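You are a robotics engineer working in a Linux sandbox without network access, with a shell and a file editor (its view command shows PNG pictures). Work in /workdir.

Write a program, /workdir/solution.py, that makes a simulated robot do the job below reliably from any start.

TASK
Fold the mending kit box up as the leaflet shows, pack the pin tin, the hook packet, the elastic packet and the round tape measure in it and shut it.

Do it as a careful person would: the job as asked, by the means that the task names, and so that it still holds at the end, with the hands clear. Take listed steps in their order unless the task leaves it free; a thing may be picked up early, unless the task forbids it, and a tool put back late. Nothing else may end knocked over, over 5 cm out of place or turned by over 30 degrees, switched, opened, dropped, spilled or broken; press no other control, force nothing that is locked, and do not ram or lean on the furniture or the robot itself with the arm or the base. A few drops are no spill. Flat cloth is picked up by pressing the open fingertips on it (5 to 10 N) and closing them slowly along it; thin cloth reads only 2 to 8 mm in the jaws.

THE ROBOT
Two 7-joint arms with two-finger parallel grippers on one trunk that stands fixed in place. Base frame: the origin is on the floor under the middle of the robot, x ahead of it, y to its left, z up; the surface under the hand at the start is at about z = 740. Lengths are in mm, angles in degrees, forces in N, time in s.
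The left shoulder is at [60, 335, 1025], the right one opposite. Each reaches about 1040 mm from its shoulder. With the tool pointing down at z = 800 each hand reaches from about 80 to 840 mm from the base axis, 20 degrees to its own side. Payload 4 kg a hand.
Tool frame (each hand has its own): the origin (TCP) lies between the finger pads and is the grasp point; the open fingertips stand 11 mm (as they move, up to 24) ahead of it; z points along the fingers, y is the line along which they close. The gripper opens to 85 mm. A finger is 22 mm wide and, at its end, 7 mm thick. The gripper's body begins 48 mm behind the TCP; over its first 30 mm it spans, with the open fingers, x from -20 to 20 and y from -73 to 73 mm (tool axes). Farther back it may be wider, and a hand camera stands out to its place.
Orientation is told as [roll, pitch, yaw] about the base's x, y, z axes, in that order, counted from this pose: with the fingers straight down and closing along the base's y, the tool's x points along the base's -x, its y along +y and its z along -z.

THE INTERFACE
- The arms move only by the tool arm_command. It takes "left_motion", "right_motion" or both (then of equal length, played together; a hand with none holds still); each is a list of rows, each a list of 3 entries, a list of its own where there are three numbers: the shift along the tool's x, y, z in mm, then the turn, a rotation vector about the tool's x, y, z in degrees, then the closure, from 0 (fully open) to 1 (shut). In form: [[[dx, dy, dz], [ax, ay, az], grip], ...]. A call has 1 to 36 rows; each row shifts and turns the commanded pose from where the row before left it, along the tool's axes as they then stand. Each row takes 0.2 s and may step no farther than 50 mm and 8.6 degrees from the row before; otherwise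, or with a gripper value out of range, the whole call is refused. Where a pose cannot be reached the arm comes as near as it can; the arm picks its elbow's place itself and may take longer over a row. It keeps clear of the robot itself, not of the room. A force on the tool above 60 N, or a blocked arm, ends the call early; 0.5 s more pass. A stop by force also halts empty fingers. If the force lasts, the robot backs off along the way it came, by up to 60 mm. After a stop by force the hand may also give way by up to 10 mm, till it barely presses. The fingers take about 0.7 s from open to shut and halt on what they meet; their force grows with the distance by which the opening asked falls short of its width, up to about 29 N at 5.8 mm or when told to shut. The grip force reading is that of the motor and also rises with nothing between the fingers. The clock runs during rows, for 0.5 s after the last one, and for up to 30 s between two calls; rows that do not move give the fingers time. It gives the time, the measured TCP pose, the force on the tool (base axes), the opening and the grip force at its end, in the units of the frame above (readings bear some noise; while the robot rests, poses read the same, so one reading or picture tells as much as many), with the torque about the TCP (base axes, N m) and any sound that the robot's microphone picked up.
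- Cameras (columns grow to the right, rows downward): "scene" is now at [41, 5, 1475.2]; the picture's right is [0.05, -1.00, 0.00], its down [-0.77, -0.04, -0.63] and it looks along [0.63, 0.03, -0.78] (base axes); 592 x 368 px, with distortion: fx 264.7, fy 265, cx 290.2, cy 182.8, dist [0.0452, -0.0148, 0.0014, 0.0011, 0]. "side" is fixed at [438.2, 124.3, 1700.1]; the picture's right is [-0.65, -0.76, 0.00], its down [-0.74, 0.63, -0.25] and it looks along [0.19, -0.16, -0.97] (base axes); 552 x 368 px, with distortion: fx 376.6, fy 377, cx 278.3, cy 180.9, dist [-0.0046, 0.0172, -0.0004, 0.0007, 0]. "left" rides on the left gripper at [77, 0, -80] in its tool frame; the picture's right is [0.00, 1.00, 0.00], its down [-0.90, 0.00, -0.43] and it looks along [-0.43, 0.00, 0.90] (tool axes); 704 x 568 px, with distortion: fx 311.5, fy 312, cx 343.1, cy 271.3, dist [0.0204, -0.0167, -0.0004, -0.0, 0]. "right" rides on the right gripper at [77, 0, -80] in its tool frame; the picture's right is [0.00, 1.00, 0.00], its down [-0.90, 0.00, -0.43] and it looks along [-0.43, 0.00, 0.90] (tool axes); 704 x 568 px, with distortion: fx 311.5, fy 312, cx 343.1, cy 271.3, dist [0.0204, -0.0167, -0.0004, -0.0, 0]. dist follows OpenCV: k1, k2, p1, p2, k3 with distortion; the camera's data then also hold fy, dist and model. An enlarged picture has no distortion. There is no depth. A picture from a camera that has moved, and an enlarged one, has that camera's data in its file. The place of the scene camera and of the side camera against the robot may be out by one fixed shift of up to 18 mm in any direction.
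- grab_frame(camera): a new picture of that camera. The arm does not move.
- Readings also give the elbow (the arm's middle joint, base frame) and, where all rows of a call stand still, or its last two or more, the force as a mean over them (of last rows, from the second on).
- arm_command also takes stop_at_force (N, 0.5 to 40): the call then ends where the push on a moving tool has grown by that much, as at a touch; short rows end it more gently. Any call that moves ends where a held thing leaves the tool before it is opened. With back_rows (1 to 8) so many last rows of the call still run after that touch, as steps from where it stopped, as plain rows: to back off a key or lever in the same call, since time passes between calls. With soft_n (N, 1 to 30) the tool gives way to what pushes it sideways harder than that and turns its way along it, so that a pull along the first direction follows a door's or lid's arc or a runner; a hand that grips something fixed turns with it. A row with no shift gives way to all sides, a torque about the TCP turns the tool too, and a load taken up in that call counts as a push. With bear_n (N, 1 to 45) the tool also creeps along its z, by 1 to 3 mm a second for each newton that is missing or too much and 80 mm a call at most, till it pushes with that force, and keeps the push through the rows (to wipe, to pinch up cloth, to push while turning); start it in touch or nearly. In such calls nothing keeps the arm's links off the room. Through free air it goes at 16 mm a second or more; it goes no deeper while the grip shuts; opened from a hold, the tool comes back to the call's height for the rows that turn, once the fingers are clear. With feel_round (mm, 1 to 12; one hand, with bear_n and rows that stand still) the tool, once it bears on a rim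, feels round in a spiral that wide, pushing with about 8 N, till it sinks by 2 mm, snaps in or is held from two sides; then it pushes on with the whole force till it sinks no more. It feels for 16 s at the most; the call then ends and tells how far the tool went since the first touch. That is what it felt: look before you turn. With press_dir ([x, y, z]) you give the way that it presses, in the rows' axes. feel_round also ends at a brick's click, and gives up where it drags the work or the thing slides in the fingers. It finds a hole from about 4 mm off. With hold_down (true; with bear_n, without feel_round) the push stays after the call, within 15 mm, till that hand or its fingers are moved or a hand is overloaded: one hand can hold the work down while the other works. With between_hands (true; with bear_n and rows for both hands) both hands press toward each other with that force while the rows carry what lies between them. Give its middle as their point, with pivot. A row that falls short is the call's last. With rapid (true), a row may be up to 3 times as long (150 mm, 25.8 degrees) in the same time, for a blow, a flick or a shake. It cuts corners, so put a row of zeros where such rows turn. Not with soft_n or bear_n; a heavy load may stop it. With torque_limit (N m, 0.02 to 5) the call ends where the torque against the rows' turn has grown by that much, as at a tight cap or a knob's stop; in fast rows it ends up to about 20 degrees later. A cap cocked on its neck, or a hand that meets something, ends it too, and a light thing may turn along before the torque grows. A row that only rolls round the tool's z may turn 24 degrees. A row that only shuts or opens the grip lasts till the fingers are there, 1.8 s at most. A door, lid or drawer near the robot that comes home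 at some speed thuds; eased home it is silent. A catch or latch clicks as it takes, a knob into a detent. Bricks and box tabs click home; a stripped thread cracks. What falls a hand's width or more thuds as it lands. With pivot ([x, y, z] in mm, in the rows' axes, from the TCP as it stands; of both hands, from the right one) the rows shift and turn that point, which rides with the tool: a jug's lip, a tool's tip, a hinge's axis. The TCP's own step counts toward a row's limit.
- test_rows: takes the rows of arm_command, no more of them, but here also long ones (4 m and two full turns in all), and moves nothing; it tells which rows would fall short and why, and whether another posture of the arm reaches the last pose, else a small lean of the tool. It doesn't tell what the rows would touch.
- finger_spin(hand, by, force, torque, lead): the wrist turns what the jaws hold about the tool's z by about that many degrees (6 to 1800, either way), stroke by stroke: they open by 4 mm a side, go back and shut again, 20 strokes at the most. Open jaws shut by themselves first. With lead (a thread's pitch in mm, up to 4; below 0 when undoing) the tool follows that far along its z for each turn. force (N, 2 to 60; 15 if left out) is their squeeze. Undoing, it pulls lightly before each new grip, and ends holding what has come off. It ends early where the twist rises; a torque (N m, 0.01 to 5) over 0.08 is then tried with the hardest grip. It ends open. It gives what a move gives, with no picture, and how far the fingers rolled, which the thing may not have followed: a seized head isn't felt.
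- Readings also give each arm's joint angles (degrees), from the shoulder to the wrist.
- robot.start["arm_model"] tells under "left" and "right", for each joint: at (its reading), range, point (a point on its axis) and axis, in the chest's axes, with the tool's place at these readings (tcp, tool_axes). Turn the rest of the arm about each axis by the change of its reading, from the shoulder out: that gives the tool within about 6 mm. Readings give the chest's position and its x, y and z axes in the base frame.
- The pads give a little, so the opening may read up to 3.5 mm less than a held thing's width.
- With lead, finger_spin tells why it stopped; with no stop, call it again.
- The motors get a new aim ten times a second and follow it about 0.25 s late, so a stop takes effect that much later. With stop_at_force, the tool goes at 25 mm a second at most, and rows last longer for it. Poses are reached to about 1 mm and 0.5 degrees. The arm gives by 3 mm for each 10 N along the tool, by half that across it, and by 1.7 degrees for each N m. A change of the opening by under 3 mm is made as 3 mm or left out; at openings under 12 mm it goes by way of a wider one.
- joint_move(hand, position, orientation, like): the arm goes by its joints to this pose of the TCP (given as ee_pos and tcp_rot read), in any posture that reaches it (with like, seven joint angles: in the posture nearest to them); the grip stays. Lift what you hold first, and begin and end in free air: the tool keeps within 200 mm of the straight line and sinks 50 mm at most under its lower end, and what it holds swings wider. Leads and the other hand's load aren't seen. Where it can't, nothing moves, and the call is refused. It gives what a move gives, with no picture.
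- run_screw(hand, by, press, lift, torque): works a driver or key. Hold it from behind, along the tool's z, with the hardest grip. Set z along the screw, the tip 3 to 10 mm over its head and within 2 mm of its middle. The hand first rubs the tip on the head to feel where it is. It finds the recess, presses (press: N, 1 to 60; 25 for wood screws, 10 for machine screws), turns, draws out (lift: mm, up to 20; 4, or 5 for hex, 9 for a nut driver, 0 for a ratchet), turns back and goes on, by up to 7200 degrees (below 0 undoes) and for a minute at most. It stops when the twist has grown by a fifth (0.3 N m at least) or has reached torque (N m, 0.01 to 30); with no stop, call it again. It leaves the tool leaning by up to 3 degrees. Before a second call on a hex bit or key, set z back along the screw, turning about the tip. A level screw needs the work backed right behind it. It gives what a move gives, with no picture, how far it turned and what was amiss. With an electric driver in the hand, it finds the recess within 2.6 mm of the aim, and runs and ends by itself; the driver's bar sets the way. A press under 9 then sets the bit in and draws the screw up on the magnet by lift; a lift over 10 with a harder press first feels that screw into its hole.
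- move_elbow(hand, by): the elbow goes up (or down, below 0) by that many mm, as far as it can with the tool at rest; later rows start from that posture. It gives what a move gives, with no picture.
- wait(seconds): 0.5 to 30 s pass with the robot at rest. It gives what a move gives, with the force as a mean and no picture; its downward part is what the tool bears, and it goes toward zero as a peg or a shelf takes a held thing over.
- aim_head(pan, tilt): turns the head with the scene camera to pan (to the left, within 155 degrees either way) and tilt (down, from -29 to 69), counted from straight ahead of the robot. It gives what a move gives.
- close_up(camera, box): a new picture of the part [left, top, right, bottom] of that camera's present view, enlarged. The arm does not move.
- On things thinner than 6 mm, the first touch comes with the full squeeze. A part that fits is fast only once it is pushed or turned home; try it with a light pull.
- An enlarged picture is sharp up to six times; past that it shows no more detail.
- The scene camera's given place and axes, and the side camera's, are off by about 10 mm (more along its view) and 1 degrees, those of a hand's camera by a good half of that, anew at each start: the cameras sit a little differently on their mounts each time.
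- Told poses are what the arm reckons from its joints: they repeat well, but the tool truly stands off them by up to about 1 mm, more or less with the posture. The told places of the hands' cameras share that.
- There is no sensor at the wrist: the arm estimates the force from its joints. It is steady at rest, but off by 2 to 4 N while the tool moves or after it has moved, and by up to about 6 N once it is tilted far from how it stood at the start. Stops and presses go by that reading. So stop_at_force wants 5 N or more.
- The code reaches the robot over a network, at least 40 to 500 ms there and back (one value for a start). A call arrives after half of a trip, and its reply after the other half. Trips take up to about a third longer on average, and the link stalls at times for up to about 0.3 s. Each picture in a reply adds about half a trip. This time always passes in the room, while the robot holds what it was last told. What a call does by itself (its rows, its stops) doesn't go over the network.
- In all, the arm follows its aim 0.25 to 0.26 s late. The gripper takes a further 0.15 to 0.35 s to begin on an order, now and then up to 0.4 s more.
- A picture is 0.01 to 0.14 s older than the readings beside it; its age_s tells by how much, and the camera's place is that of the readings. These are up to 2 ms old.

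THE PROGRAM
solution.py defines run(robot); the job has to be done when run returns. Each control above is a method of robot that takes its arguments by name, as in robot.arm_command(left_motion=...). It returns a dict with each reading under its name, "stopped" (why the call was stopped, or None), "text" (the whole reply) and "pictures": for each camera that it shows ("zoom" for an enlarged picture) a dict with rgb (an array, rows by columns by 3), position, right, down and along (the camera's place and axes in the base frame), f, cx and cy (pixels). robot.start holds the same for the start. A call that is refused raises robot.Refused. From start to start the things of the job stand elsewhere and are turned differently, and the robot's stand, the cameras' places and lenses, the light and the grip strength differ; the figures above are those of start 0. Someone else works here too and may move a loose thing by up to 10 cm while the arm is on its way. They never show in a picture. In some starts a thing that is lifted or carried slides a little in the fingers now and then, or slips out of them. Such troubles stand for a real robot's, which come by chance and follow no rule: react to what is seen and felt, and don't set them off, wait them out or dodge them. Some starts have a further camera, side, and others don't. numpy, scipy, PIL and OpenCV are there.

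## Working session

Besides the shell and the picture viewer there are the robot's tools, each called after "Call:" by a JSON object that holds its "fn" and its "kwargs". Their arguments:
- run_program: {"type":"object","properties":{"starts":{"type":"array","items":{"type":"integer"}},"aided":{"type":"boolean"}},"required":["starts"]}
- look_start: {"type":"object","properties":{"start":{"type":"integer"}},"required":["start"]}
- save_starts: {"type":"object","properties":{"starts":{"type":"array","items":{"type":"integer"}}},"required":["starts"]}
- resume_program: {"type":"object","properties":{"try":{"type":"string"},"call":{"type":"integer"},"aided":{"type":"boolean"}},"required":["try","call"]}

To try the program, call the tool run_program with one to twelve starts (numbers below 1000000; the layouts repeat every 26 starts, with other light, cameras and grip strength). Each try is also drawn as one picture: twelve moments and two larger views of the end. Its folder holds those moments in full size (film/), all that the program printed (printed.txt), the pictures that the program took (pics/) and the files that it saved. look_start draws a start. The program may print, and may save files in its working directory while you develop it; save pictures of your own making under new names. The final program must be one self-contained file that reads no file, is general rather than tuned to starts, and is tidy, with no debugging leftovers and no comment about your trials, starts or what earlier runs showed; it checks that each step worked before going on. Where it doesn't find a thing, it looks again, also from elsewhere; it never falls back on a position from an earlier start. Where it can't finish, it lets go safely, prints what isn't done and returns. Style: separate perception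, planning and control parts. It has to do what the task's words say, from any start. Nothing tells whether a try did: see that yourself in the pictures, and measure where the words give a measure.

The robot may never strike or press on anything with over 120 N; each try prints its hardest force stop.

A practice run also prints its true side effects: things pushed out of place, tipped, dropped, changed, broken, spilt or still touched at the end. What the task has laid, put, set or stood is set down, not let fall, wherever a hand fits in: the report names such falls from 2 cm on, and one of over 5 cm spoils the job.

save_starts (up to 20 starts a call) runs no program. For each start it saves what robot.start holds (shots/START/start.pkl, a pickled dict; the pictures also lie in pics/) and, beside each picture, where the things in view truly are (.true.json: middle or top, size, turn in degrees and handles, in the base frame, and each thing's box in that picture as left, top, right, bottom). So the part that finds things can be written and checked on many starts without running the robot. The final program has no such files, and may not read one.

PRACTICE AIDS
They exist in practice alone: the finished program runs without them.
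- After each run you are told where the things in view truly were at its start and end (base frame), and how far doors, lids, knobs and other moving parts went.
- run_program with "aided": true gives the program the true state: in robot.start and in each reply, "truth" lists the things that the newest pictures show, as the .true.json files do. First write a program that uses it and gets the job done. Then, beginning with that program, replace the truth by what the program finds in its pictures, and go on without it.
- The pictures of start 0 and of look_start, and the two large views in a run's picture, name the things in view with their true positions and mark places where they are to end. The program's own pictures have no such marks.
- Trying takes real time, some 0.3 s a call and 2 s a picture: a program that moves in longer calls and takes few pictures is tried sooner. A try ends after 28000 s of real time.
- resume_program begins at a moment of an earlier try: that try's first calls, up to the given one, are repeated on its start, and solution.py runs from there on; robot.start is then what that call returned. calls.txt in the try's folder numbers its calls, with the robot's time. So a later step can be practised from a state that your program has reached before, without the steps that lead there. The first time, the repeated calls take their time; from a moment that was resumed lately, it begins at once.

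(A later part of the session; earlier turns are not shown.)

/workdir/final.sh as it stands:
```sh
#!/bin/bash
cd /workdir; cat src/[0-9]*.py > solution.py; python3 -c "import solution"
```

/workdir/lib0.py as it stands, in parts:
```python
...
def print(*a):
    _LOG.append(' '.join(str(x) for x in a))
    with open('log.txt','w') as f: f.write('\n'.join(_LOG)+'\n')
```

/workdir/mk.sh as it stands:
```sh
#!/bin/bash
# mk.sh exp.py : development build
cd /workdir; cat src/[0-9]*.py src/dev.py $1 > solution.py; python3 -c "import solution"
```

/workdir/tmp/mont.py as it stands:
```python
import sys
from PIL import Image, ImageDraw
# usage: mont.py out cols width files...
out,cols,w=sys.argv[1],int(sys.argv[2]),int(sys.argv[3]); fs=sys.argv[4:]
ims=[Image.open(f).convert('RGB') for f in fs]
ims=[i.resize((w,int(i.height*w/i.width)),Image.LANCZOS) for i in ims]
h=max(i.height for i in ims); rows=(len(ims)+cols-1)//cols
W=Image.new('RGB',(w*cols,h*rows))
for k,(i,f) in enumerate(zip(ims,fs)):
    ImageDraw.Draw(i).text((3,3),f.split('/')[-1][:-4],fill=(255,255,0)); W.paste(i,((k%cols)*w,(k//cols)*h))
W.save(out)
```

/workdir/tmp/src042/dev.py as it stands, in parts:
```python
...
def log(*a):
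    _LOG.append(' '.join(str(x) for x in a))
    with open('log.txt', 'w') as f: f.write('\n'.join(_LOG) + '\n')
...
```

```bash
cd /workdir && ls runs/042_start20/pics/*.png | sort -V | xargs -n1 basename | tr '\n' ' '; echo; ls runs/042_start22/pics/*.png | sort -V | head -30| xargs -n1 basename | tr '\n' ' '; echo;  ls runs/042_start23/pics/*.png | sort -V | tail -45 | xargs -n1 basename | tr '\n' ' '; echo; ls runs/042_start2005/pics/*.png | sort -V | head -34| xargs -n1 basename | tr '\n' ' '; tail -12 runs/041_start1/printed.txt | cut -c1-300
```

```text
000_left.png 000_right.png 000_scene.png 000_side.png 005_scene.png 006_zoom.png 019_scene.png 020_zoom.png 021_zoom.png 023_left.png 026_left.png 028_left.png 031_left.png 035_right.png 037_right.png 040_right.png 042_right.png 045_zoom.png 047_zoom.png 048_zoom.png 053_right.png 062_zoom.png 063_zoom.png 064_zoom.png 069_right.png 081_zoom.png 082_zoom.png 083_zoom.png 084_zoom.png 093_zoom.png 101_zoom.png 119_zoom.png 139_zoom.png 153_zoom.png 165_zoom.png 169_zoom.png 176_zoom.png 188_zoom.png 198_zoom.png 221_zoom.png 224_zoom.png 231_zoom.png 243_zoom.png 255_zoom.png 258_zoom.png 274_zoom.png 281_zoom.png 297_zoom.png 313_zoom.png 327_zoom.png 335_zoom.png 336_zoom.png 337_zoom.png 341_right.png 350_zoom.png 351_zoom.png 352_zoom.png 353_zoom.png 358_right.png 367_zoom.png 368_zoom.png 369_zoom.png 370_zoom.png 374_left.png 383_zoom.png 384_zoom.png 385_zoom.png 386_zoom.png 387_zoom.png 388_zoom.png 392_left.png 402_zoom.png 403_zoom.png 404_zoom.png 405_zoom.png 406_zoom.png 407_zoom.png 411_left.png 420_zoom.png 421_zoom.png 422_zoom.png 423_zoom.png 428_left.png 436_zoom.png 437_zoom.png 438_zoom.png 439_zoom.png 440_zoom.png 441_zoom.png 445_left.png 447_left.png 457_zoom.png 458_zoom.png 459_zoom.png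 460_zoom.png 461_zoom.png 462_zoom.png 466_left.png 476_zoom.png 477_zoom.png 478_zoom.png 479_zoom.png 480_zoom.png 481_zoom.png 500_zoom.png 506_zoom.png 
000_left.png 000_right.png 000_scene.png 000_side.png 005_scene.png 006_zoom.png 019_scene.png 020_zoom.png 021_zoom.png 023_left.png 026_left.png 028_left.png 031_left.png 035_right.png 037_right.png 040_right.png 042_right.png 045_zoom.png 047_zoom.png 048_zoom.png 053_left.png 067_right.png 080_right.png 083_right.png 085_right.png 097_zoom.png 098_zoom.png 099_zoom.png 100_zoom.png 108_zoom.png 
235_zoom.png 238_zoom.png 244_zoom.png 256_zoom.png 267_zoom.png 270_zoom.png 285_zoom.png 293_zoom.png 308_zoom.png 324_zoom.png 339_zoom.png 346_zoom.png 347_zoom.png 348_zoom.png 352_right.png 359_zoom.png 360_zoom.png 361_zoom.png 362_zoom.png 363_zoom.png 364_zoom.png 368_right.png 377_zoom.png 378_zoom.png 379_zoom.png 380_zoom.png 385_right.png 394_zoom.png 395_zoom.png 396_zoom.png 397_zoom.png 401_left.png 411_zoom.png 412_zoom.png 413_zoom.png 414_zoom.png 418_left.png 427_zoom.png 428_zoom.png 429_zoom.png 431_zoom.png 432_zoom.png 433_zoom.png 452_zoom.png 458_zoom.png 
000_left.png 000_right.png 000_scene.png 000_side.png 005_scene.png 006_zoom.png 018_scene.png 019_zoom.png 020_zoom.png 022_left.png 025_left.png 027_left.png 030_left.png 034_right.png 036_right.png 039_right.png 041_right.png 044_zoom.png 046_zoom.png 047_zoom.png 052_left.png 066_right.png 080_left.png 091_zoom.png 092_zoom.png 093_zoom.png 094_zoom.png 103_zoom.png 111_zoom.png 119_zoom.png 127_zoom.png 135_zoom.png 143_zoom.png 151_zoom.png The box is folded, packed and shut.
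```

```bash
cd /workdir && P=runs/042_start20/pics; python3 tmp/mont.py tmp/m20.png 5 320 $P/{369_zoom,374_left,383_zoom,385_zoom,392_left,402_zoom,406_zoom,411_left,420_zoom,422_zoom,428_left,436_zoom,438_zoom,445_left,447_left,457_zoom,459_zoom,466_left,476_zoom,477_zoom}.png
P=runs/042_start22/pics; Q=runs/042_start23/pics; R=runs/042_start2005/pics; python3 tmp/mont.py tmp/m22.png 5 320 $P/{048_zoom,080_right,083_right,085_right,099_zoom}.png $Q/{348_zoom,352_right,362_zoom,368_right,378_zoom}.png $R/{094,103,119,135,143}_zoom.png; sed -n '345,356p' runs/042_start23/calls.txt | tr '\n' ';'
```

```text
345 709.5 s arm_command;346 713.4 s arm_command;347 713.5 s close_up;348 714.1 s close_up;349 714.4 s close_up;350 714.7 s close_up;351 715.8 s arm_command;352 718.7 s arm_command;353 720.1 s arm_command;354 720.3 s grab_frame;355 722.2 s arm_command;356 723.9 s arm_command;
```

View /workdir/tmp/m20.png

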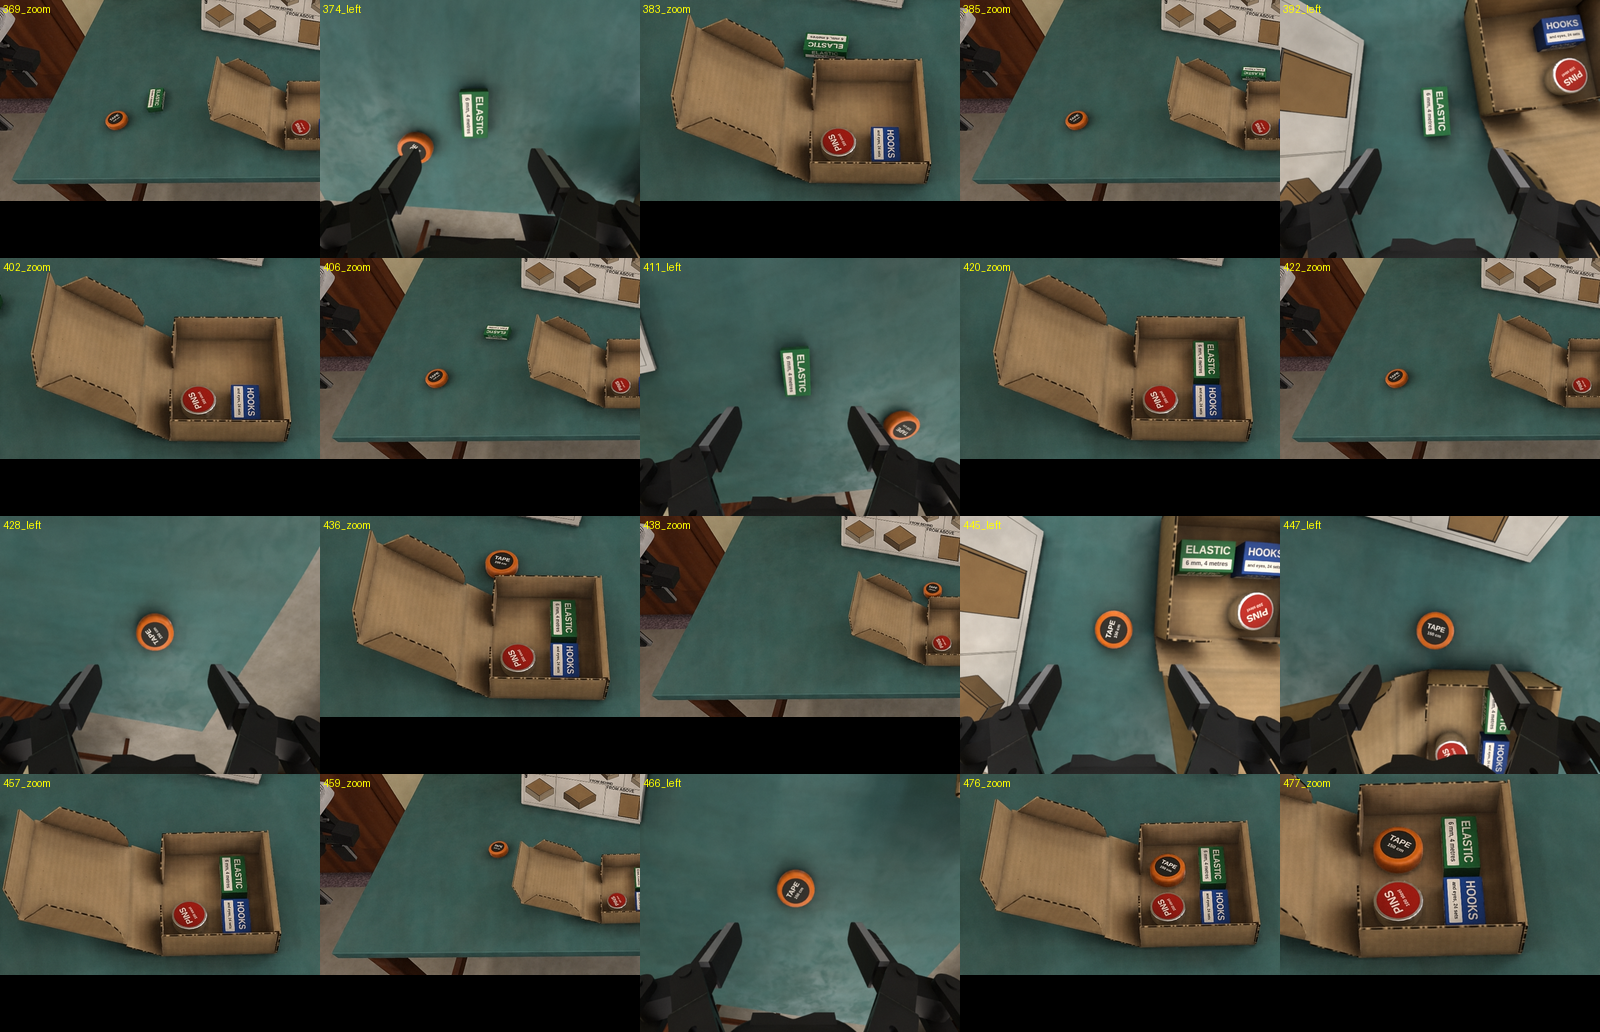

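View /workdir/tmp/m22.png

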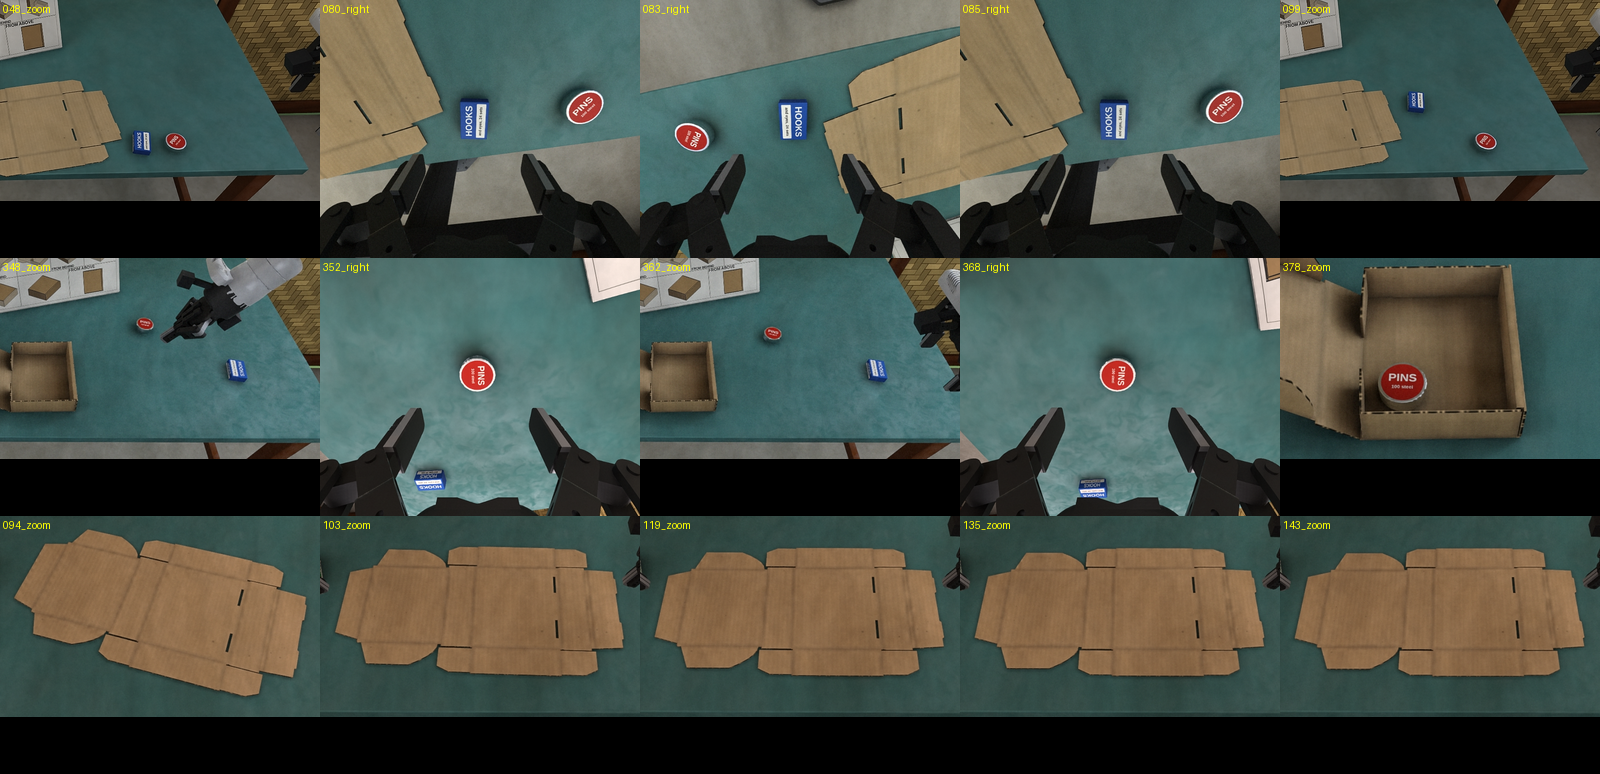

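```bash
cd /workdir && cat src/dev.py | sed -n 1,111p | cut -c1-220; cat lg.sh; sed -n '372,386p;428,440p' runs/042_start20/calls.txt | tr '\n' ';'
```

```text
# ---- development only
_LOG = []
def log(*a):
    _LOG.append(' '.join(str(x) for x in a))
    with open('log.txt', 'w') as f: f.write('\n'.join(_LOG) + '\n')
def log_move(arms, ways):
    r = arms.reading
    extra = [l[:150] for l in r['text'].split('\n') if l.startswith(('left hand','right hand')) or not l.startswith(('left', 'right', 'time', 'chest', 'head', 'stop'))]
    s = f"t{r['time']:.0f}"
    for h in ways:
        p, R = arms.measured(h)
        s += f" {h[0]} {np.round(p).astype(int).tolist()} e{np.round(p - arms.pos[h], 1).tolist()} F{np.round(arms.force(h)).astype(int).tolist()} w{r[h + '_gripper_width']:.0f}".replace(', ', ',')
    log(s, r['stopped'] or '', extra or '')
def short(n): return n.replace('mending kit box', '').strip() or 'box'
def get_truth(arms, cams=('side',)):
    th = {}
    for c in cams:
        for t in arms.robot.grab_frame(camera=c).get('truth', []): th[short(t['name'])] = t
    return th
def show_truth(arms, cams=('side',)):
    th = get_truth(arms, cams); b = th.get('box', {})
    log('   TRUTH', b.get('centre'), b.get('yaw'), b.get('tilt'), {n: t['now'] for n, t in th.items() if 'now' in t and abs(t['now']) > 1.5})
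    return th
PIV = {'box': (0, 0), 'back wall': (0, 76.6), 'front wall': (0, -76.5), 'left side': (-86.5, 0), 'right side': (86.5, 0)}
FLAT = {'lid': (0, 125.6), 'lid flap': (0, 268.6), 'left lid wing': (-82, 197.4), 'right lid wing': (82, 197.4), 'wall top': (0, -125.4), 'inner wall': (0, -132.2)}
def true_frame(th):
    A, B = [], []
    for n, t in th.items():
        p = t.get('pivot', t.get('centre'))
        if n in PIV or (n in FLAT and p[2] < 743): A.append({**PIV, **FLAT}[n]); B.append(p[:2])
    A, B = np.array(A, float), np.array(B, float); a = A - A.mean(0); b = B - B.mean(0)
    yaw = np.degrees(np.arctan2((a[:, 0] * b[:, 1] - a[:, 1] * b[:, 0]).sum(), (a * b).sum())) if len(A) > 2 else th['box']['yaw']
    o = B.mean(0) - rot_z(yaw)[:2, :2] @ A.mean(0); side = 1 if abs(yaw) < 90 else -1
    return Frame(o[0], o[1], wrap(yaw, 180), side, 740.)
import pickle as _pk
_N = [0]
def keep(label, reply, extra=None):
    _N[0] += 1
    d = {k: v for k, v in reply.items() if k != 'text'}; d['label'] = label; d['extra'] = extra
    _pk.dump(d, open('d%03d_%s.pkl' % (_N[0], label), 'wb'))
    return reply
TNAME = {'front wall': 'front', 'wall top': 'rim', 'inner wall': 'inner', 'back wall': 'back', 'lid': 'lid', 'lid flap': 'flap'}
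def crease_of(n, side):
    if n in TNAME: return TNAME[n]
    w = n.split(' ', 1)
    if w[0] in ('left', 'right'): return (w[1].replace('lid ', ''), (-1 if w[0] == 'left' else 1) * side)
TPIV = {'front': (0, -76.5), 'rim': (0, -125.4), 'inner': (0, -132.2), 'back': (0, 76.6), 'lid': (0, 125.6), 'flap': (0, 268.6)}
def true_box(th, prior):
    side = prior.frame.side; ang = dict(prior.angles)
    for n, t in th.items():
        if 'now' in t: ang[crease_of(n, side)] = t['now']
    if 'box' in th: ang['floor'] = th['box'].get('tilt', 0)
    P, Q = [], []
    for n, t in th.items():
        c = crease_of(n, side) if 'now' in t else None
        if c in TPIV or (c and c[0] in ('side', 'wing')):
            uv = TPIV.get(c) or ((86.5 * c[1], 0) if c[0] == 'side' else (82 * c[1], 197.4))
            R, tt = panel_pose(c, ang); P.append(R @ vec(*uv, 1.5) + tt); Q.append(t['pivot'])
    if 'box' in th:
        R, tt = panel_pose('floor', ang); P.append(R @ vec(0, 0, 1.5) + tt); Q.append(th['box']['centre'])
    b0 = Box(Frame(prior.frame.x, prior.frame.y, prior.frame.yaw, side, 740.), ang)
    if len(P) < 2: return b0
    P, Q = np.array(P), np.array(Q)
    x = solve(lambda x: (b0.changed(x).frame.point(P) - Q)[:, :2].ravel(), np.zeros(3), [200, 200, 60], 50)
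    x = solve(lambda x: (b0.changed(x).frame.point(P) - Q)[:, :2].ravel(), x, [200, 200, 60], 2)
    return b0.changed(x)
def nice(box):
    f = box.frame
    nm = lambda c: c if isinstance(c, str) else ''.join(w[0] for w in c[0].split()) + '-+'[c[1] > 0]
    return f"({f.x:.1f},{f.y:.1f},{f.yaw:.1f}) " + ' '.join(f"{nm(c)}={a:.0f}" for c, a in box.angles.items() if abs(a) > 1.5)

def _hook(cls, name, after):
    old = getattr(cls, name)
    def new(self, *a, **k):
        r = old(self, *a, **k); after(self, r, *a, **k); return r
    setattr(cls, name, new)
class _Spy:
    def __init__(self, robot): self._r = robot; self.last = None
    def __getattr__(self, n):
        f = getattr(self._r, n)
        if n in ('grab_frame', 'close_up'):
            def g(**k):
                self.last = keep('zoom' if n == 'close_up' else k['camera'], f(**k)); return self.last
            return g
        if n == 'arm_command':
            def g(**k):
                r = f(**k); self.arms.reading = r; log_move(self.arms, [h for h in HANDS if h + '_motion' in k]); return r
            return g
        return f
def _state(b):
    _pk.dump(dict(mounts=b.eyes.mounts, table=(b.table.z, b.table.edge, b.table.top, b.table.leaflet), items=b.items, frame=(lambda f: (f.x, f.y, f.yaw, f.side, f.z))(b.box.frame), angles=b.box.angles, width=b.arms.width
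def _located(b, box, expected=(), unknown=()):
    th = {short(t['name']): t for t in b.eyes.robot.last.get('truth', [])}
    log('   LOOK', _N[0], nice(box)); _state(b)
    if th:
        t = true_box(th, box); f, g = box.frame, t.frame
        log('   ERR', np.round([f.x - g.x, f.y - g.y, f.yaw - g.yaw], 1), {k: v['now'] for k, v in th.items() if 'now' in v and abs(v['now'] - box.angles.get(crease_of(k, f.side), 0)) > 3})
def dev_hooks():
    global fit_mounts, find_item
    _hook(Bench, 'locate', _located)
    _hook(Arms, '__init__', lambda a, r, robot: setattr(robot, 'arms', a))
    _hook(Bench, 'survey', lambda b, r, names: log('   survey', {n: b.items[n].round().tolist() for n in names}))
    _hook(Bench, 'take', lambda b, g, name: log('   take', name, b.items[name].round(1), g and (round(g.yaw), g.lean, g.width)))
    _hook(Bench, 'take_bearings', lambda b, r: log('   bearings', round(b.table.z, 1), b.table.edge, b.table.leaflet[:, 0].min(initial=2000)))
    _hook(Eyes, 'find_packed', lambda e, p, name, box: log('   packed', name, None if p is None else box.frame.local((*p[:2], 0))[:2].round(1)))
    _hook(Trouble, '__init__', lambda t, r, why: log('   TROUBLE', why))
    _hook(Folder, 'repeat', lambda k, r, *a: log('   done:', a[-1]))
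    fm = fit_mounts
    def fit_mounts(*a):
        r = fm(*a); log('   cal', [int(n) for n in r[2]]); return r
#!/bin/bash
# lg.sh RUN [pattern] : digest of all starts of a run
for d in /workdir/runs/$1_start*; do echo "== $(basename $d): $(tail -1 $d/printed.txt | cut -c1-200)"; grep -E "${2:-TROUB|heard|left the tool|out of reach|stopped|cal|bear|packed}" $d/log.txt | sed -E "s/; the commanded pose.*//; s/np.float64//g" | cut -c1-${3:-170}; done
372 795.6 s close_up;373 796.1 s close_up;374 797.9 s arm_command;375 800.5 s arm_command;376 802.8 s arm_command;377 803.0 s grab_frame;378 805.7 s arm_command;379 807.4 s arm_command;380 809.9 s arm_command;381 816.0 s arm_command;382 817.6 s arm_command;383 819.0 s arm_command;384 823.0 s arm_command;385 823.2 s close_up;386 824.0 s close_up;428 892.8 s close_up;429 897.3 s arm_command;430 899.8 s arm_command;431 904.1 s arm_command;432 906.7 s arm_command;433 913.9 s arm_command;434 917.4 s arm_command;435 921.0 s arm_command;436 925.1 s arm_command;437 928.4 s arm_command;438 930.7 s arm_command;439 932.0 s arm_command;440 933.4 s arm_command;
```

```bash
cd /workdir && python3 - <<'E'
import glob,re
for d in sorted(glob.glob('runs/041_*')+glob.glob('runs/038_*')+glob.glob('runs/036_*')):
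    try: L=open(d+'/log.txt').read().split('\n')
    except: continue
    seq=[];edge=None
    for l in L:
        if 'bearings' in l: edge=l.split()[2]
        if 'done:' in l: break
        m=re.match(r'\s+LOOK \d+ \(([^)]*)\)\s*(.*)',l)
        if m and not m[2].strip(): 
            x,y,a=map(float,m[1].split(',')); seq.append(f"{x:.0f},{y:.0f},{a:.1f}")
    print(d[5:].replace('_start',':'),edge and edge[:3],' > '.join(seq[1:-1]))
E
./mk.sh exp.py; cat exp.py
```

```text
036:0 442 584,-10,17.4 > 555,-46,3.3 > 550,-46,2.2
036:12 342 605,63,10.4 > 548,-33,2.9 > 540,-42,1.7
036:15 443 627,-115,9.2 > 554,-48,2.3
036:16 340 601,-93,10.8 > 541,-49,2.3
036:2 342 486,184,11.5 > 509,66,0.7 > 510,48,-1.6
036:9 491 632,-80,8.3 > 575,-47,1.8
038:1 None 
038:10 392 544,-30,20.5 > 510,-45,4.7 > 503,-46,3.0
038:11 392 573,-63,30.8 > 552,-47,4.8 > 548,-47,2.7
038:13 None 
038:14 493 622,58,-14.0 > 580,48,-3.9 > 575,47,-2.6
038:18 441 603,20,33.6 > 603,20,33.6 > 566,-35,9.4 > 551,-45,2.7
038:3 342 538,-54,-16.3 > 540,-44,-1.5 > 538,-44,-0.4 > 538,-44,-0.1 > 538,-44,-0.0 > 538,-44,0.1
038:31 442 636,-15,-5.4 > 552,-43,1.3
038:33 441 589,69,38.4 > 574,55,21.4 > 557,43,4.1 > 550,44,0.2 > 549,44,-0.4
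038:4 None 
038:6 393 631,-170,-3.8 > 537,-108,-1.2
038:8 441 621,-3,-25.7 > 621,-3,-25.7 > 569,40,-7.4 > 554,44,-3.3 > 551,45,-2.4
041:1 443 617,-52,-21.0 > 578,-46,-7.9 > 558,-44,-1.2 > 553,-44,0.7
041:13 441 617,-32,-5.9 > 552,-44,0.7
041:17 492 646,76,-12.7 > 596,-5,-3.5 > 573,-42,0.9
041:19 392 567,8,-3.7 > 567,8,-3.7 > 548,-45,0.9
041:4 441 567,154,0.3 > 551,48,-1.7
041:522 342 486,184,11.7 > 486,184,11.7 > 512,64,0.8 > 515,47,-1.1
041:524 442 566,154,0.6 > 552,48,-1.7
041:534 493 621,58,-13.8 > 580,48,-3.8 > 574,47,-2.5
041:536 342 601,-92,10.7 > 543,-49,2.8 > 540,-48,2.2
041:553 442 589,69,38.4 > 573,56,20.7 > 557,44,3.4 > 554,44,1.5 > 552,44,0.6 > 552,44,0.3 > 551,44,-0.0
041:565 392 566,7,-3.7 > 566,7,-3.7 > 547,-42,0.8
041:6 393 632,-171,-3.9 > 569,-76,0.1 > 549,-48,1.5
_run = run
def run(robot):
    dev_hooks(); _run(_Spy(robot))
```

Call:
{"fn": "run_program", "kwargs": {"starts": [20,2005], "aided": true}}

```text
start 20: the program ran to its end; ended at 860 s after 368 calls; force stops 0; side effects: none; picture: runs/043_start20/film.png
truly, at the start (base frame, mm): mending kit box middle [581.0, -39.0, 741.0], turned -2.0 degrees; pin tin middle [687.0, -269.0, 749.0], turned 1.0 degrees; mending kit box inside top [581.0, -37.0, 743.0], turned -2.0 degrees; hook packet middle [656.0, -388.0, 749.0], turned -149.0 degrees; elastic packet middle [611.0, 368.0, 749.0], turned -173.0 degrees; round tape measure middle [546.0, 451.0, 749.0], turned -41.0 degrees; mending kit box left lid wing middle [486.0, 165.0, 741.0], turned to 0.0 degrees (shut 90.0, open 0.0); mending kit box lid flap middle [590.0, 250.0, 741.0], turned to 0.0 degrees (shut 90.0, open 0.0); mending kit box lid middle [587.0, 158.0, 741.0], turned to 0.0 degrees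 (shut 90.0, open 0.0); mending kit box inner wall middle [576.0, -195.0, 741.0], turned to 0.0 degrees (shut 90.0, open 0.0); mending kit box left front ear middle [466.0, -138.0, 741.0], turned to -0.0 degrees (shut 90.0, open 0.0); mending kit box wall top middle [577.0, -168.0, 741.0], turned to -0.0 degrees (shut 90.0, open 0.0); mending kit box front wall middle [577.0, -140.0, 741.0], turned to -0.0 degrees (shut 90.0, open 0.0); mending kit box left back ear middle [473.0, 65.0, 741.0], turned to 0.0 degrees (shut 90.0, open 0.0); mending kit box back wall middle [584.0, 63.0, 741.0], turned to -0.0 degrees (shut 90.0, open 0.0); mending kit box right lid wing middle [687.0, 158.0, 741.0], turned to 0.0 degrees (shut 90.0, open 0.0)
truly, at the end (base frame, mm): mending kit box middle [546.0, -54.0, 741.0], turned -1.0 degrees; pin tin middle [511.0, -14.0, 752.0], turned 14.0 degrees; mending kit box inside top [546.0, -52.0, 743.0], turned -1.0 degrees; hook packet middle [506.0, -78.0, 752.0], turned 178.0 degrees; elastic packet middle [580.0, -80.0, 752.0], turned 179.0 degrees; round tape measure middle [577.0, -17.0, 752.0], turned -57.0 degrees; mending kit box left front ear middle [487.0, -126.0, 766.0], turned to 89.6 degrees (shut 90.0, open 0.0); mending kit box wall top middle [544.0, -127.0, 790.0], turned to 92.8 degrees (shut 90.0, open 0.0); mending kit box front wall middle [544.0, -130.0, 766.0], turned to 89.4 degrees (shut 90.0, open 0.0); mending kit box inner wall middle [544.0, -123.0, 766.0], turned to 86.3 degrees (shut 90.0, open 0.0)
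truly, parts that move: mending kit box left lid wing turns from 90 (shut) to 0 (open) degrees: 0 at the start, 0 to 159.5 on the way, 92.8 at the end; mending kit box lid flap turns from 90 (shut) to 0 (open) degrees: 0 at the start, 0 to 103.8 on the way, 84.8 at the end; mending kit box lid turns from 90 (shut) to 0 (open) degrees: 0 at the start, -0.5 to 94.8 on the way, 94.8 at the end; mending kit box inner wall turns from 90 (shut) to 0 (open) degrees: 0 at the start, 0 to 99.4 on the way, 86.3 at the end; mending kit box left front ear turns from 90 (shut) to 0 (open) degrees: -0 at the start, -77.2 to 154.2 on the way, 89.6 at the end; mending kit box wall top turns from 90 (shut) to 0 (open) degrees: -0 at the start, -0.5 to 98.4 on the way, 92.8 at the end; mending kit box front wall turns from 90 (shut) to 0 (open) degrees: -0 at the start, -0 to 90.5 on the way, 89.4 at the end; mending kit box left back ear turns from 90 (shut) to 0 (open) degrees: 0 at the start, -77.2 to 151.1 on the way, 89.4 at the end
The box is folded, packed and shut.

start 2005: the program ran to its end; ended at 946 s after 433 calls; force stops 0; side effects: none; picture: runs/043_start2005/film.png
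truly, at the start (base frame, mm): mending kit box middle [538.0, -55.0, 741.0], turned -16.0 degrees; pin tin middle [467.0, -328.0, 749.0], turned -101.0 degrees; mending kit box inside top [539.0, -53.0, 743.0], turned -16.0 degrees; hook packet middle [446.0, -484.0, 749.0], turned -32.0 degrees; elastic packet middle [411.0, 231.0, 749.0], turned 18.0 degrees; round tape measure middle [447.0, 329.0, 749.0], turned 24.0 degrees; mending kit box left lid wing middle [498.0, 166.0, 741.0], turned to 0.0 degrees (shut 90.0, open 0.0); mending kit box lid middle [593.0, 135.0, 741.0], turned to 0.0 degrees (shut 90.0, open 0.0); mending kit box inner wall middle [494.0, -205.0, 741.0], turned to 0.0 degrees (shut 90.0, open 0.0); mending kit box left back ear middle [460.0, 73.0, 741.0], turned to 0.0 degrees (shut 90.0, open 0.0); mending kit box wall top middle [502.0, -179.0, 741.0], turned to -0.0 degrees (shut 90.0, open 0.0); mending kit box lid flap middle [619.0, 223.0, 741.0], turned to 0.0 degrees (shut 90.0, open 0.0); mending kit box front wall middle [510.0, -152.0, 741.0], turned to -0.0 degrees (shut 90.0, open 0.0); mending kit box back wall middle [567.0, 43.0, 741.0], turned to -0.0 degrees (shut 90.0, open 0.0); mending kit box right front ear middle [616.0, -184.0, 741.0], turned to -0.0 degrees (shut 90.0, open 0.0); mending kit box left front ear middle [403.0, -122.0, 741.0], turned to -0.0 degrees (shut 90.0, open 0.0)
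truly, at the end (base frame, mm): mending kit box middle [542.0, -55.0, 741.0], turned -3.0 degrees; pin tin middle [508.0, -14.0, 752.0], turned -88.0 degrees; mending kit box inside top [542.0, -53.0, 743.0], turned -3.0 degrees; hook packet middle [501.0, -76.0, 752.0], turned 177.0 degrees; elastic packet middle [578.0, -80.0, 752.0], turned 176.0 degrees; round tape measure middle [577.0, -20.0, 752.0], turned 5.0 degrees; mending kit box wall top middle [537.0, -128.0, 790.0], turned to 92.8 degrees (shut 90.0, open 0.0); mending kit box left front ear middle [480.0, -125.0, 766.0], turned to 89.6 degrees (shut 90.0, open 0.0); mending kit box front wall middle [537.0, -132.0, 766.0], turned to 89.4 degrees (shut 90.0, open 0.0); mending kit box inner wall middle [537.0, -125.0, 766.0], turned to 86.4 degrees (shut 90.0, open 0.0); mending kit box lid flap middle [538.0, -120.0, 764.0], turned to 84.6 degrees (shut 90.0, open 0.0)
truly, parts that move: mending kit box left lid wing turns from 90 (shut) to 0 (open) degrees: 0 at the start, 0 to 159 on the way, 92.2 at the end; mending kit box lid turns from 90 (shut) to 0 (open) degrees: 0 at the start, -0.5 to 95 on the way, 95 at the end; mending kit box inner wall turns from 90 (shut) to 0 (open) degrees: 0 at the start, 0 to 108.5 on the way, 86.4 at the end; mending kit box left back ear turns from 90 (shut) to 0 (open) degrees: 0 at the start, -76.8 to 150.9 on the way, 89.4 at the end; mending kit box wall top turns from 90 (shut) to 0 (open) degrees: -0 at the start, -0.8 to 98.5 on the way, 92.8 at the end; mending kit box lid flap turns from 90 (shut) to 0 (open) degrees: 0 at the start, 0 to 112.4 on the way, 84.6 at the end; mending kit box front wall turns from 90 (shut) to 0 (open) degrees: -0 at the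 start, -0 to 90.5 on the way, 89.4 at the end; mending kit box back wall turns from 90 (shut) to 0 (open) degrees: -0 at the start, -1 to 90.5 on the way, 87.6 at the end
The box is folded, packed and shut.
```

```bash
cd /workdir && ./final.sh && cmp solution.py tmp/sol042.py; for s in 20 2005; do echo "== $s"; grep -E "TROUB|left the tool|out of reach|take |packed|heard" runs/043_start$s/log.txt | sed -E "s/; the commanded pose.*//; s/np.float64//g" | cut -c1-230; done; echo; grep -E "LOOK" runs/043_start2005/log.txt | head -10; grep -E "LOOK|ERR" runs/043_start2005/log.txt | tail -4
```

```text
== 20
   take pin tin [ 687.5 -269.1    0. ] (-105, 0, 48.0)
t360 r [547,-104,787] e[2.4,-0.1,19.2] F[-2,-2,4] w38 stopped in row 15 (right hand): the held thing left the tool
t370 r [544,-118,768] e[-0.5,-0.5,-0.5] F[-1,-2,2] w14 stopped in row 4 (right hand): the held thing left the tool
t372 l [549,-8,768] e[4.9,-3.4,22.2] F[0,2,39] w0 r [543,-118,768] e[-1.0,-0.5,-0.2] F[-1,-2,2] w14  ['heard: click, click']
   take pin tin [ 703.9 -292.2    0. ] (-105, 0, 48.0)
   packed pin tin [-33.1  35.6]
   take hook packet [ 656.6 -388.    31.4] (-149, 0, 38.0)
   packed hook packet [-40.1 -24.5]
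   take elastic packet [611.2 366.8   6.6] (187, 0, 36.0)
   packed elastic packet [ 34.5 -24.9]
   take tape measure [546.7 450.    0. ] (105, 0, 50.0)
   packed tape measure [31.6 36.9]
   packed pin tin [-35.1  38.2]
   packed hook packet [-39.3 -23.9]
   packed elastic packet [ 34.2 -24.9]
   packed tape measure [31.6 36.9]
== 2005
   take tape measure [448.4 328.9   0. ] (105, 0, 50.0)
   take pin tin [ 467. -328.    0.] (-105, 0, 48.0)
   take elastic packet [410.9 231.6  17.1] (17, 0, 36.0)
t459 r [536,-117,815] e[0.3,1.5,14.6] F[-8,-3,29] w0  ['heard: click, click']
   take pin tin [ 539.9 -432.1    0. ] (-105, 0, 48.0)
   packed pin tin [-33.1  37.1]
   take hook packet [ 445.1 -483.3  -32.8] (-33, 0, 38.0)
   packed hook packet [-40.  -23.3]
   take elastic packet [615.7 335.4  16. ] None
   packed elastic packet None
   take elastic packet [606.9 428.5  16. ] (16, 0, 36.0)
   packed elastic packet [ 37.1 -22.7]
   take tape measure [449.3 448.6   0. ] (105, 0, 50.0)
   packed tape measure [34.2 37.3]
   packed pin tin [-35.3  39. ]
   packed hook packet [-39.8 -22.9]
   packed elastic packet [ 36.8 -22.5]
   packed tape measure [34.2 37.2]
t906 r [536,-155,819] e[1.2,7.9,-2.3] F[-1,3,-3] w0 stopped in row 5 (left hand): the held thing left the tool

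   LOOK 20 (538.5,-54.3,-16.5) 
   LOOK 23 (538.5,-54.3,-16.5) 
   LOOK 24 (540.6,-44.7,-1.7) 
   LOOK 25 (538.9,-44.3,-0.4) 
   LOOK 26 (538.6,-44.3,-0.3) 
   LOOK 27 (538.3,-44.4,-0.2) 
   LOOK 28 (538.0,-44.0,0.0) 
   LOOK 29 (538.4,-44.3,-0.1) 
   LOOK 30 (538.1,-44.7,0.2) fe-=-43 be-=-43 s-=93
   LOOK 31 (537.4,-45.6,-0.5) fe-=-43 be-=-43 s-=93 fe+=-43 be+=-43 s+=95
   LOOK 81 (541.3,-54.8,-3.7) fe-=92 be-=88 s-=90 fe+=96 be+=87 s+=90 inner=86 front=90 rim=93 lid=90 back=87 w-=92 w+=94 flap=85
   ERR [-0.3  0.3 -0.3] {'right front ear': 89.6, 'lid': 95.0}
   LOOK 82 (541.4,-54.8,-3.7) fe-=92 be-=88 s-=90 fe+=96 be+=87 s+=90 inner=86 front=90 rim=93 lid=90 back=87 w-=92 w+=94 flap=85
   ERR [-0.2  0.2 -0.3] {'right front ear': 89.6, 'lid': 95.0}
```

```bash
cd /workdir && awk '/LOOK/{n++} n>=4 && n<=5' runs/043_start2005/log.txt | cut -c1-200; echo; tail -22 runs/043_start20/log.txt | cut -c1-200
```

```text
   LOOK 25 (538.9,-44.3,-0.4) 
   ERR [ 0.5  0.3 -0.2] {}
t171 l [541,236,838] e[-0.2,-0.2,-0.8] F[0,0,3] w0 r [538,-190,838] e[-0.3,0.1,-0.4] F[0,0,-1] w0  
t173 l [540,236,776] e[-0.4,-0.6,-0.6] F[0,0,4] w0 r [538,-189,776] e[-0.1,0.5,-0.2] F[-1,1,-1] w0  
t174 l [541,236,768] e[-0.2,-0.4,6.9] F[-4,0,19] w0 r [538,-190,769] e[-0.2,0.3,7.0] F[-5,2,13] w0  
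t177 l [532,236,769] e[5.9,0.1,7.3] F[7,0,13] w0 r [538,-190,768] e[-1.0,1.0,6.9] F[-6,1,15] w0  
t179 l [532,236,769] e[-0.8,0.1,0.2] F[1,-1,1] w0 r [538,-190,769] e[0.0,0.1,0.4] F[-3,1,3] w0  
t180 l [532,285,829] e[-0.7,-0.4,0.2] F[0,-1,1] w0 r [537,-240,828] e[-0.4,-0.1,-0.3] F[0,1,0] w0  
   LOOK 26 (538.6,-44.3,-0.3) 
   ERR [ 0.3  0.3 -0.1] {}
t182 l [540,236,839] e[-0.3,-0.6,0.3] F[0,1,2] w0 r [538,-190,839] e[0.0,-0.6,-0.0] F[0,1,-1] w0  
t184 l [540,236,777] e[-0.4,-0.7,-0.0] F[1,0,4] w0 r [538,-190,775] e[-0.1,0.1,-1.2] F[1,0,1] w0  
t185 l [540,236,769] e[-0.2,-0.6,7.0] F[-1,1,17] w0 r [537,-190,768] e[-0.5,0.0,6.9] F[-2,-1,15] w0  
t188 l [532,236,769] e[6.0,0.3,7.3] F[7,0,13] w0 r [538,-190,768] e[-1.2,0.8,6.8] F[-4,-1,18] w0  
t190 l [532,236,770] e[-0.1,0.3,1.2] F[1,-1,0] w0 r [538,-190,769] e[0.0,0.0,0.4] F[1,0,4] w0  
t191 l [533,286,830] e[0.3,0.1,1.3] F[-1,-1,1] w0 r [538,-240,828] e[0.1,0.2,-0.4] F[-1,0,1] w0  

t805 l [547,-7,790] e[0.0,0.1,1.3] F[0,0,2] w81  
t807 l [547,-6,793] e[-0.4,0.4,1.2] F[-1,1,-1] w85  
t811 l [549,92,942] e[-0.3,-0.7,0.1] F[-1,-1,-2] w85  
t814 l [557,338,954] e[0.2,-0.5,-0.5] F[1,1,-1] w0  
t818 r [545,-324,915] e[0.5,0.0,-0.2] F[-2,-1,0] w0  
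   LOOK 68 (544.9,-53.8,-1.2) fe-=91 be-=89 s-=90 fe+=89 be+=87 s+=90 inner=86 front=90 rim=93 lid=90 back=87 w-=92 w+=94 flap=85
   ERR [-0.6 -0.1 -0.1] {'lid': 94.8}
   done: the lid's flap does not go in
t826 r [544,-112,857] e[0.4,0.6,-0.8] F[-1,-1,0] w0  
t829 r [544,-112,813] e[0.4,0.2,-0.3] F[-2,-1,0] w0  
t835 r [544,-112,843] e[0.7,0.4,0.2] F[-3,-2,0] w0  
t838 r [543,-330,914] e[-0.2,-0.1,-0.6] F[-3,-2,2] w0  
   LOOK 69 (544.6,-53.7,-1.1) fe-=91 be-=89 s-=90 fe+=89 be+=87 s+=90 inner=86 front=90 rim=93 lid=67 back=87 w-=92 w+=94 flap=85
   ERR [-0.9 -0.  -0. ] {'lid': 94.8}
t844 r [544,-112,858] e[0.3,0.3,-0.0] F[-4,-3,0] w0  
t846 r [544,-112,814] e[0.2,-0.1,0.2] F[-2,-3,0] w0  
t852 r [544,-112,843] e[0.2,0.1,0.5] F[-3,-1,-1] w0  
t856 r [542,-329,915] e[-0.5,0.5,-0.1] F[-2,0,1] w0  
   LOOK 70 (544.8,-53.7,-1.1) fe-=91 be-=89 s-=90 fe+=89 be+=87 s+=90 inner=86 front=90 rim=93 lid=90 back=87 w-=92 w+=94 flap=85
   ERR [-0.8  0.  -0. ] {'lid': 94.8}
   done: the lid does not stay shut
t860 l [400,470,1010] e[0.4,0.1,0.0] F[1,-1,1] w85 r [400,-470,1010] e[-0.5,0.4,0.3] F[-3,-2,3] w85  
```

```bash
cd /workdir && awk 'NR>=429 && NR<=443' runs/042_start20/calls.txt | tr '\n' ';'; cat > solution.py <<'E'
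def run(robot):
    print(robot.start["stopped"])
    print("\n".join(l[:200] for l in robot.start["text"].split("\n") if not l.startswith(("right_", "chest", "head ", "left_joint", "left_elbow"))))
E
```

```text
429 897.3 s arm_command;430 899.8 s arm_command;431 904.1 s arm_command;432 906.7 s arm_command;433 913.9 s arm_command;434 917.4 s arm_command;435 921.0 s arm_command;436 925.1 s arm_command;437 928.4 s arm_command;438 930.7 s arm_command;439 932.0 s arm_command;440 933.4 s arm_command;441 935.0 s arm_command;442 936.5 s arm_command;443 940.1 s arm_command;
```

Call:
{"fn": "resume_program", "kwargs": {"try": "042_start20", "call": 381}}

```text
start 20: the program ran to its end; ended at 816 s after 0 calls; force stops 0; side effects: none; picture: runs/044_start20/film.png
truly, at the start (base frame, mm): mending kit box middle [581.0, -39.0, 741.0], turned -2.0 degrees; pin tin middle [687.0, -269.0, 749.0], turned 1.0 degrees; mending kit box inside top [581.0, -37.0, 743.0], turned -2.0 degrees; hook packet middle [656.0, -388.0, 749.0], turned -149.0 degrees; elastic packet middle [611.0, 368.0, 749.0], turned -173.0 degrees; round tape measure middle [546.0, 451.0, 749.0], turned -41.0 degrees; mending kit box left lid wing middle [486.0, 165.0, 741.0], turned to 0.0 degrees (shut 90.0, open 0.0); mending kit box lid flap middle [590.0, 250.0, 741.0], turned to 0.0 degrees (shut 90.0, open 0.0); mending kit box lid middle [587.0, 158.0, 741.0], turned to 0.0 degrees (shut 90.0, open 0.0); mending kit box inner wall middle [576.0, -195.0, 741.0], turned to 0.0 degrees (shut 90.0, open 0.0); mending kit box left front ear middle [466.0, -138.0, 741.0], turned to -0.0 degrees (shut 90.0, open 0.0); mending kit box wall top middle [577.0, -168.0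, 741.0], turned to -0.0 degrees (shut 90.0, open 0.0); mending kit box front wall middle [577.0, -140.0, 741.0], turned to -0.0 degrees (shut 90.0, open 0.0); mending kit box left back ear middle [473.0, 65.0, 741.0], turned to 0.0 degrees (shut 90.0, open 0.0); mending kit box back wall middle [584.0, 63.0, 741.0], turned to -0.0 degrees (shut 90.0, open 0.0); mending kit box right lid wing middle [687.0, 158.0, 741.0], turned to 0.0 degrees (shut 90.0, open 0.0)
truly, at the end (base frame, mm): mending kit box middle [548.0, -50.0, 741.0], turned -2.0 degrees; pin tin middle [515.0, -11.0, 752.0], turned 23.0 degrees; mending kit box inside top [548.0, -49.0, 743.0], turned -2.0 degrees; hook packet middle [510.0, -74.0, 752.0], turned 178.0 degrees; elastic packet middle [581.0, -76.0, 752.0], turned 179.0 degrees; round tape measure middle [695.0, 12.0, 749.0], turned -107.0 degrees; mending kit box right back ear middle [609.0, 22.0, 766.0], turned to 87.5 degrees (shut 90.0, open 0.0); mending kit box right side middle [634.0, -53.0, 766.0], turned to 90.1 degrees (shut 90.0, open 0.0); mending kit box right lid wing middle [633.0, 111.0, 832.0], turned to 93.0 degrees (shut 90.0, open 0.0); mending kit box back wall middle [550.0, 46.0, 757.0], turned to 37.6 degrees (shut 90.0, open 0.0); mending kit box lid middle [553.0, 122.0, 815.0], turned to -0.2 degrees (shut 90.0, open 0.0); mending kit box right front ear middle [603.0, -125.0, 766.0], turned to 89.6 degrees (shut 90.0, open 0.0); mending kit box wall top middle [546.0, -124.0, 790.0], turned to 93.1 degrees (shut 90.0, open 0.0); mending kit box inner wall middle [546.0, -120.0, 766.0], turned to 86.0 degrees (shut 90.0, open 0.0); mending kit box left back ear middle [491.0, 25.0, 766.0], turned to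 87.8 degrees (shut 90.0, open 0.0); mending kit box front wall middle [545.0, -127.0, 766.0], turned to 89.4 degrees (shut 90.0, open 0.0)
truly, parts that move: mending kit box left lid wing turns from 90 (shut) to 0 (open) degrees: 0 at the start, 0 to 157.6 on the way, 92.1 at the end; mending kit box lid flap turns from 90 (shut) to 0 (open) degrees: 0 at the start, 0 to 96.1 on the way, 53 at the end; mending kit box lid turns from 90 (shut) to 0 (open) degrees: 0 at the start, -0.5 to 10.2 on the way, -0.2 at the end; mending kit box inner wall turns from 90 (shut) to 0 (open) degrees: 0 at the start, 0 to 99.4 on the way, 86 at the end; mending kit box left front ear turns from 90 (shut) to 0 (open) degrees: -0 at the start, -76.9 to 154.4 on the way, 89.6 at the end; mending kit box wall top turns from 90 (shut) to 0 (open) degrees: -0 at the start, -0.6 to 98.4 on the way, 93.1 at the end; mending kit box front wall turns from 90 (shut) to 0 (open) degrees: -0 at the start, -0 to 90.5 on the way, 89.4 at the end; mending kit box left back ear turns from 90 (shut) to 0 (open) degrees: 0 at the start, -76.9 to 150.9 on the way, 87.8 at the end
stopped in row 27 (left hand): the held thing left the tool; the commanded pose is now the measured one
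time: 816.0
left_ee_pos: [688.1, 12.5, 835.9]
left_tcp_rot: [0.1, 19.6, 88.5]
left_ft_force: [0.5, 0.5, 1.6]
left_wrist_torque: [-0.23, -0.26, 0.16]
left_gripper_width: 45.3
left_gripper_force: 0.1
left joints allow a turn about the tool's z of: [120.0, -260.0]
stopped in row 27 (left hand): the held thing left the tool; the commanded pose is now the measured one
```

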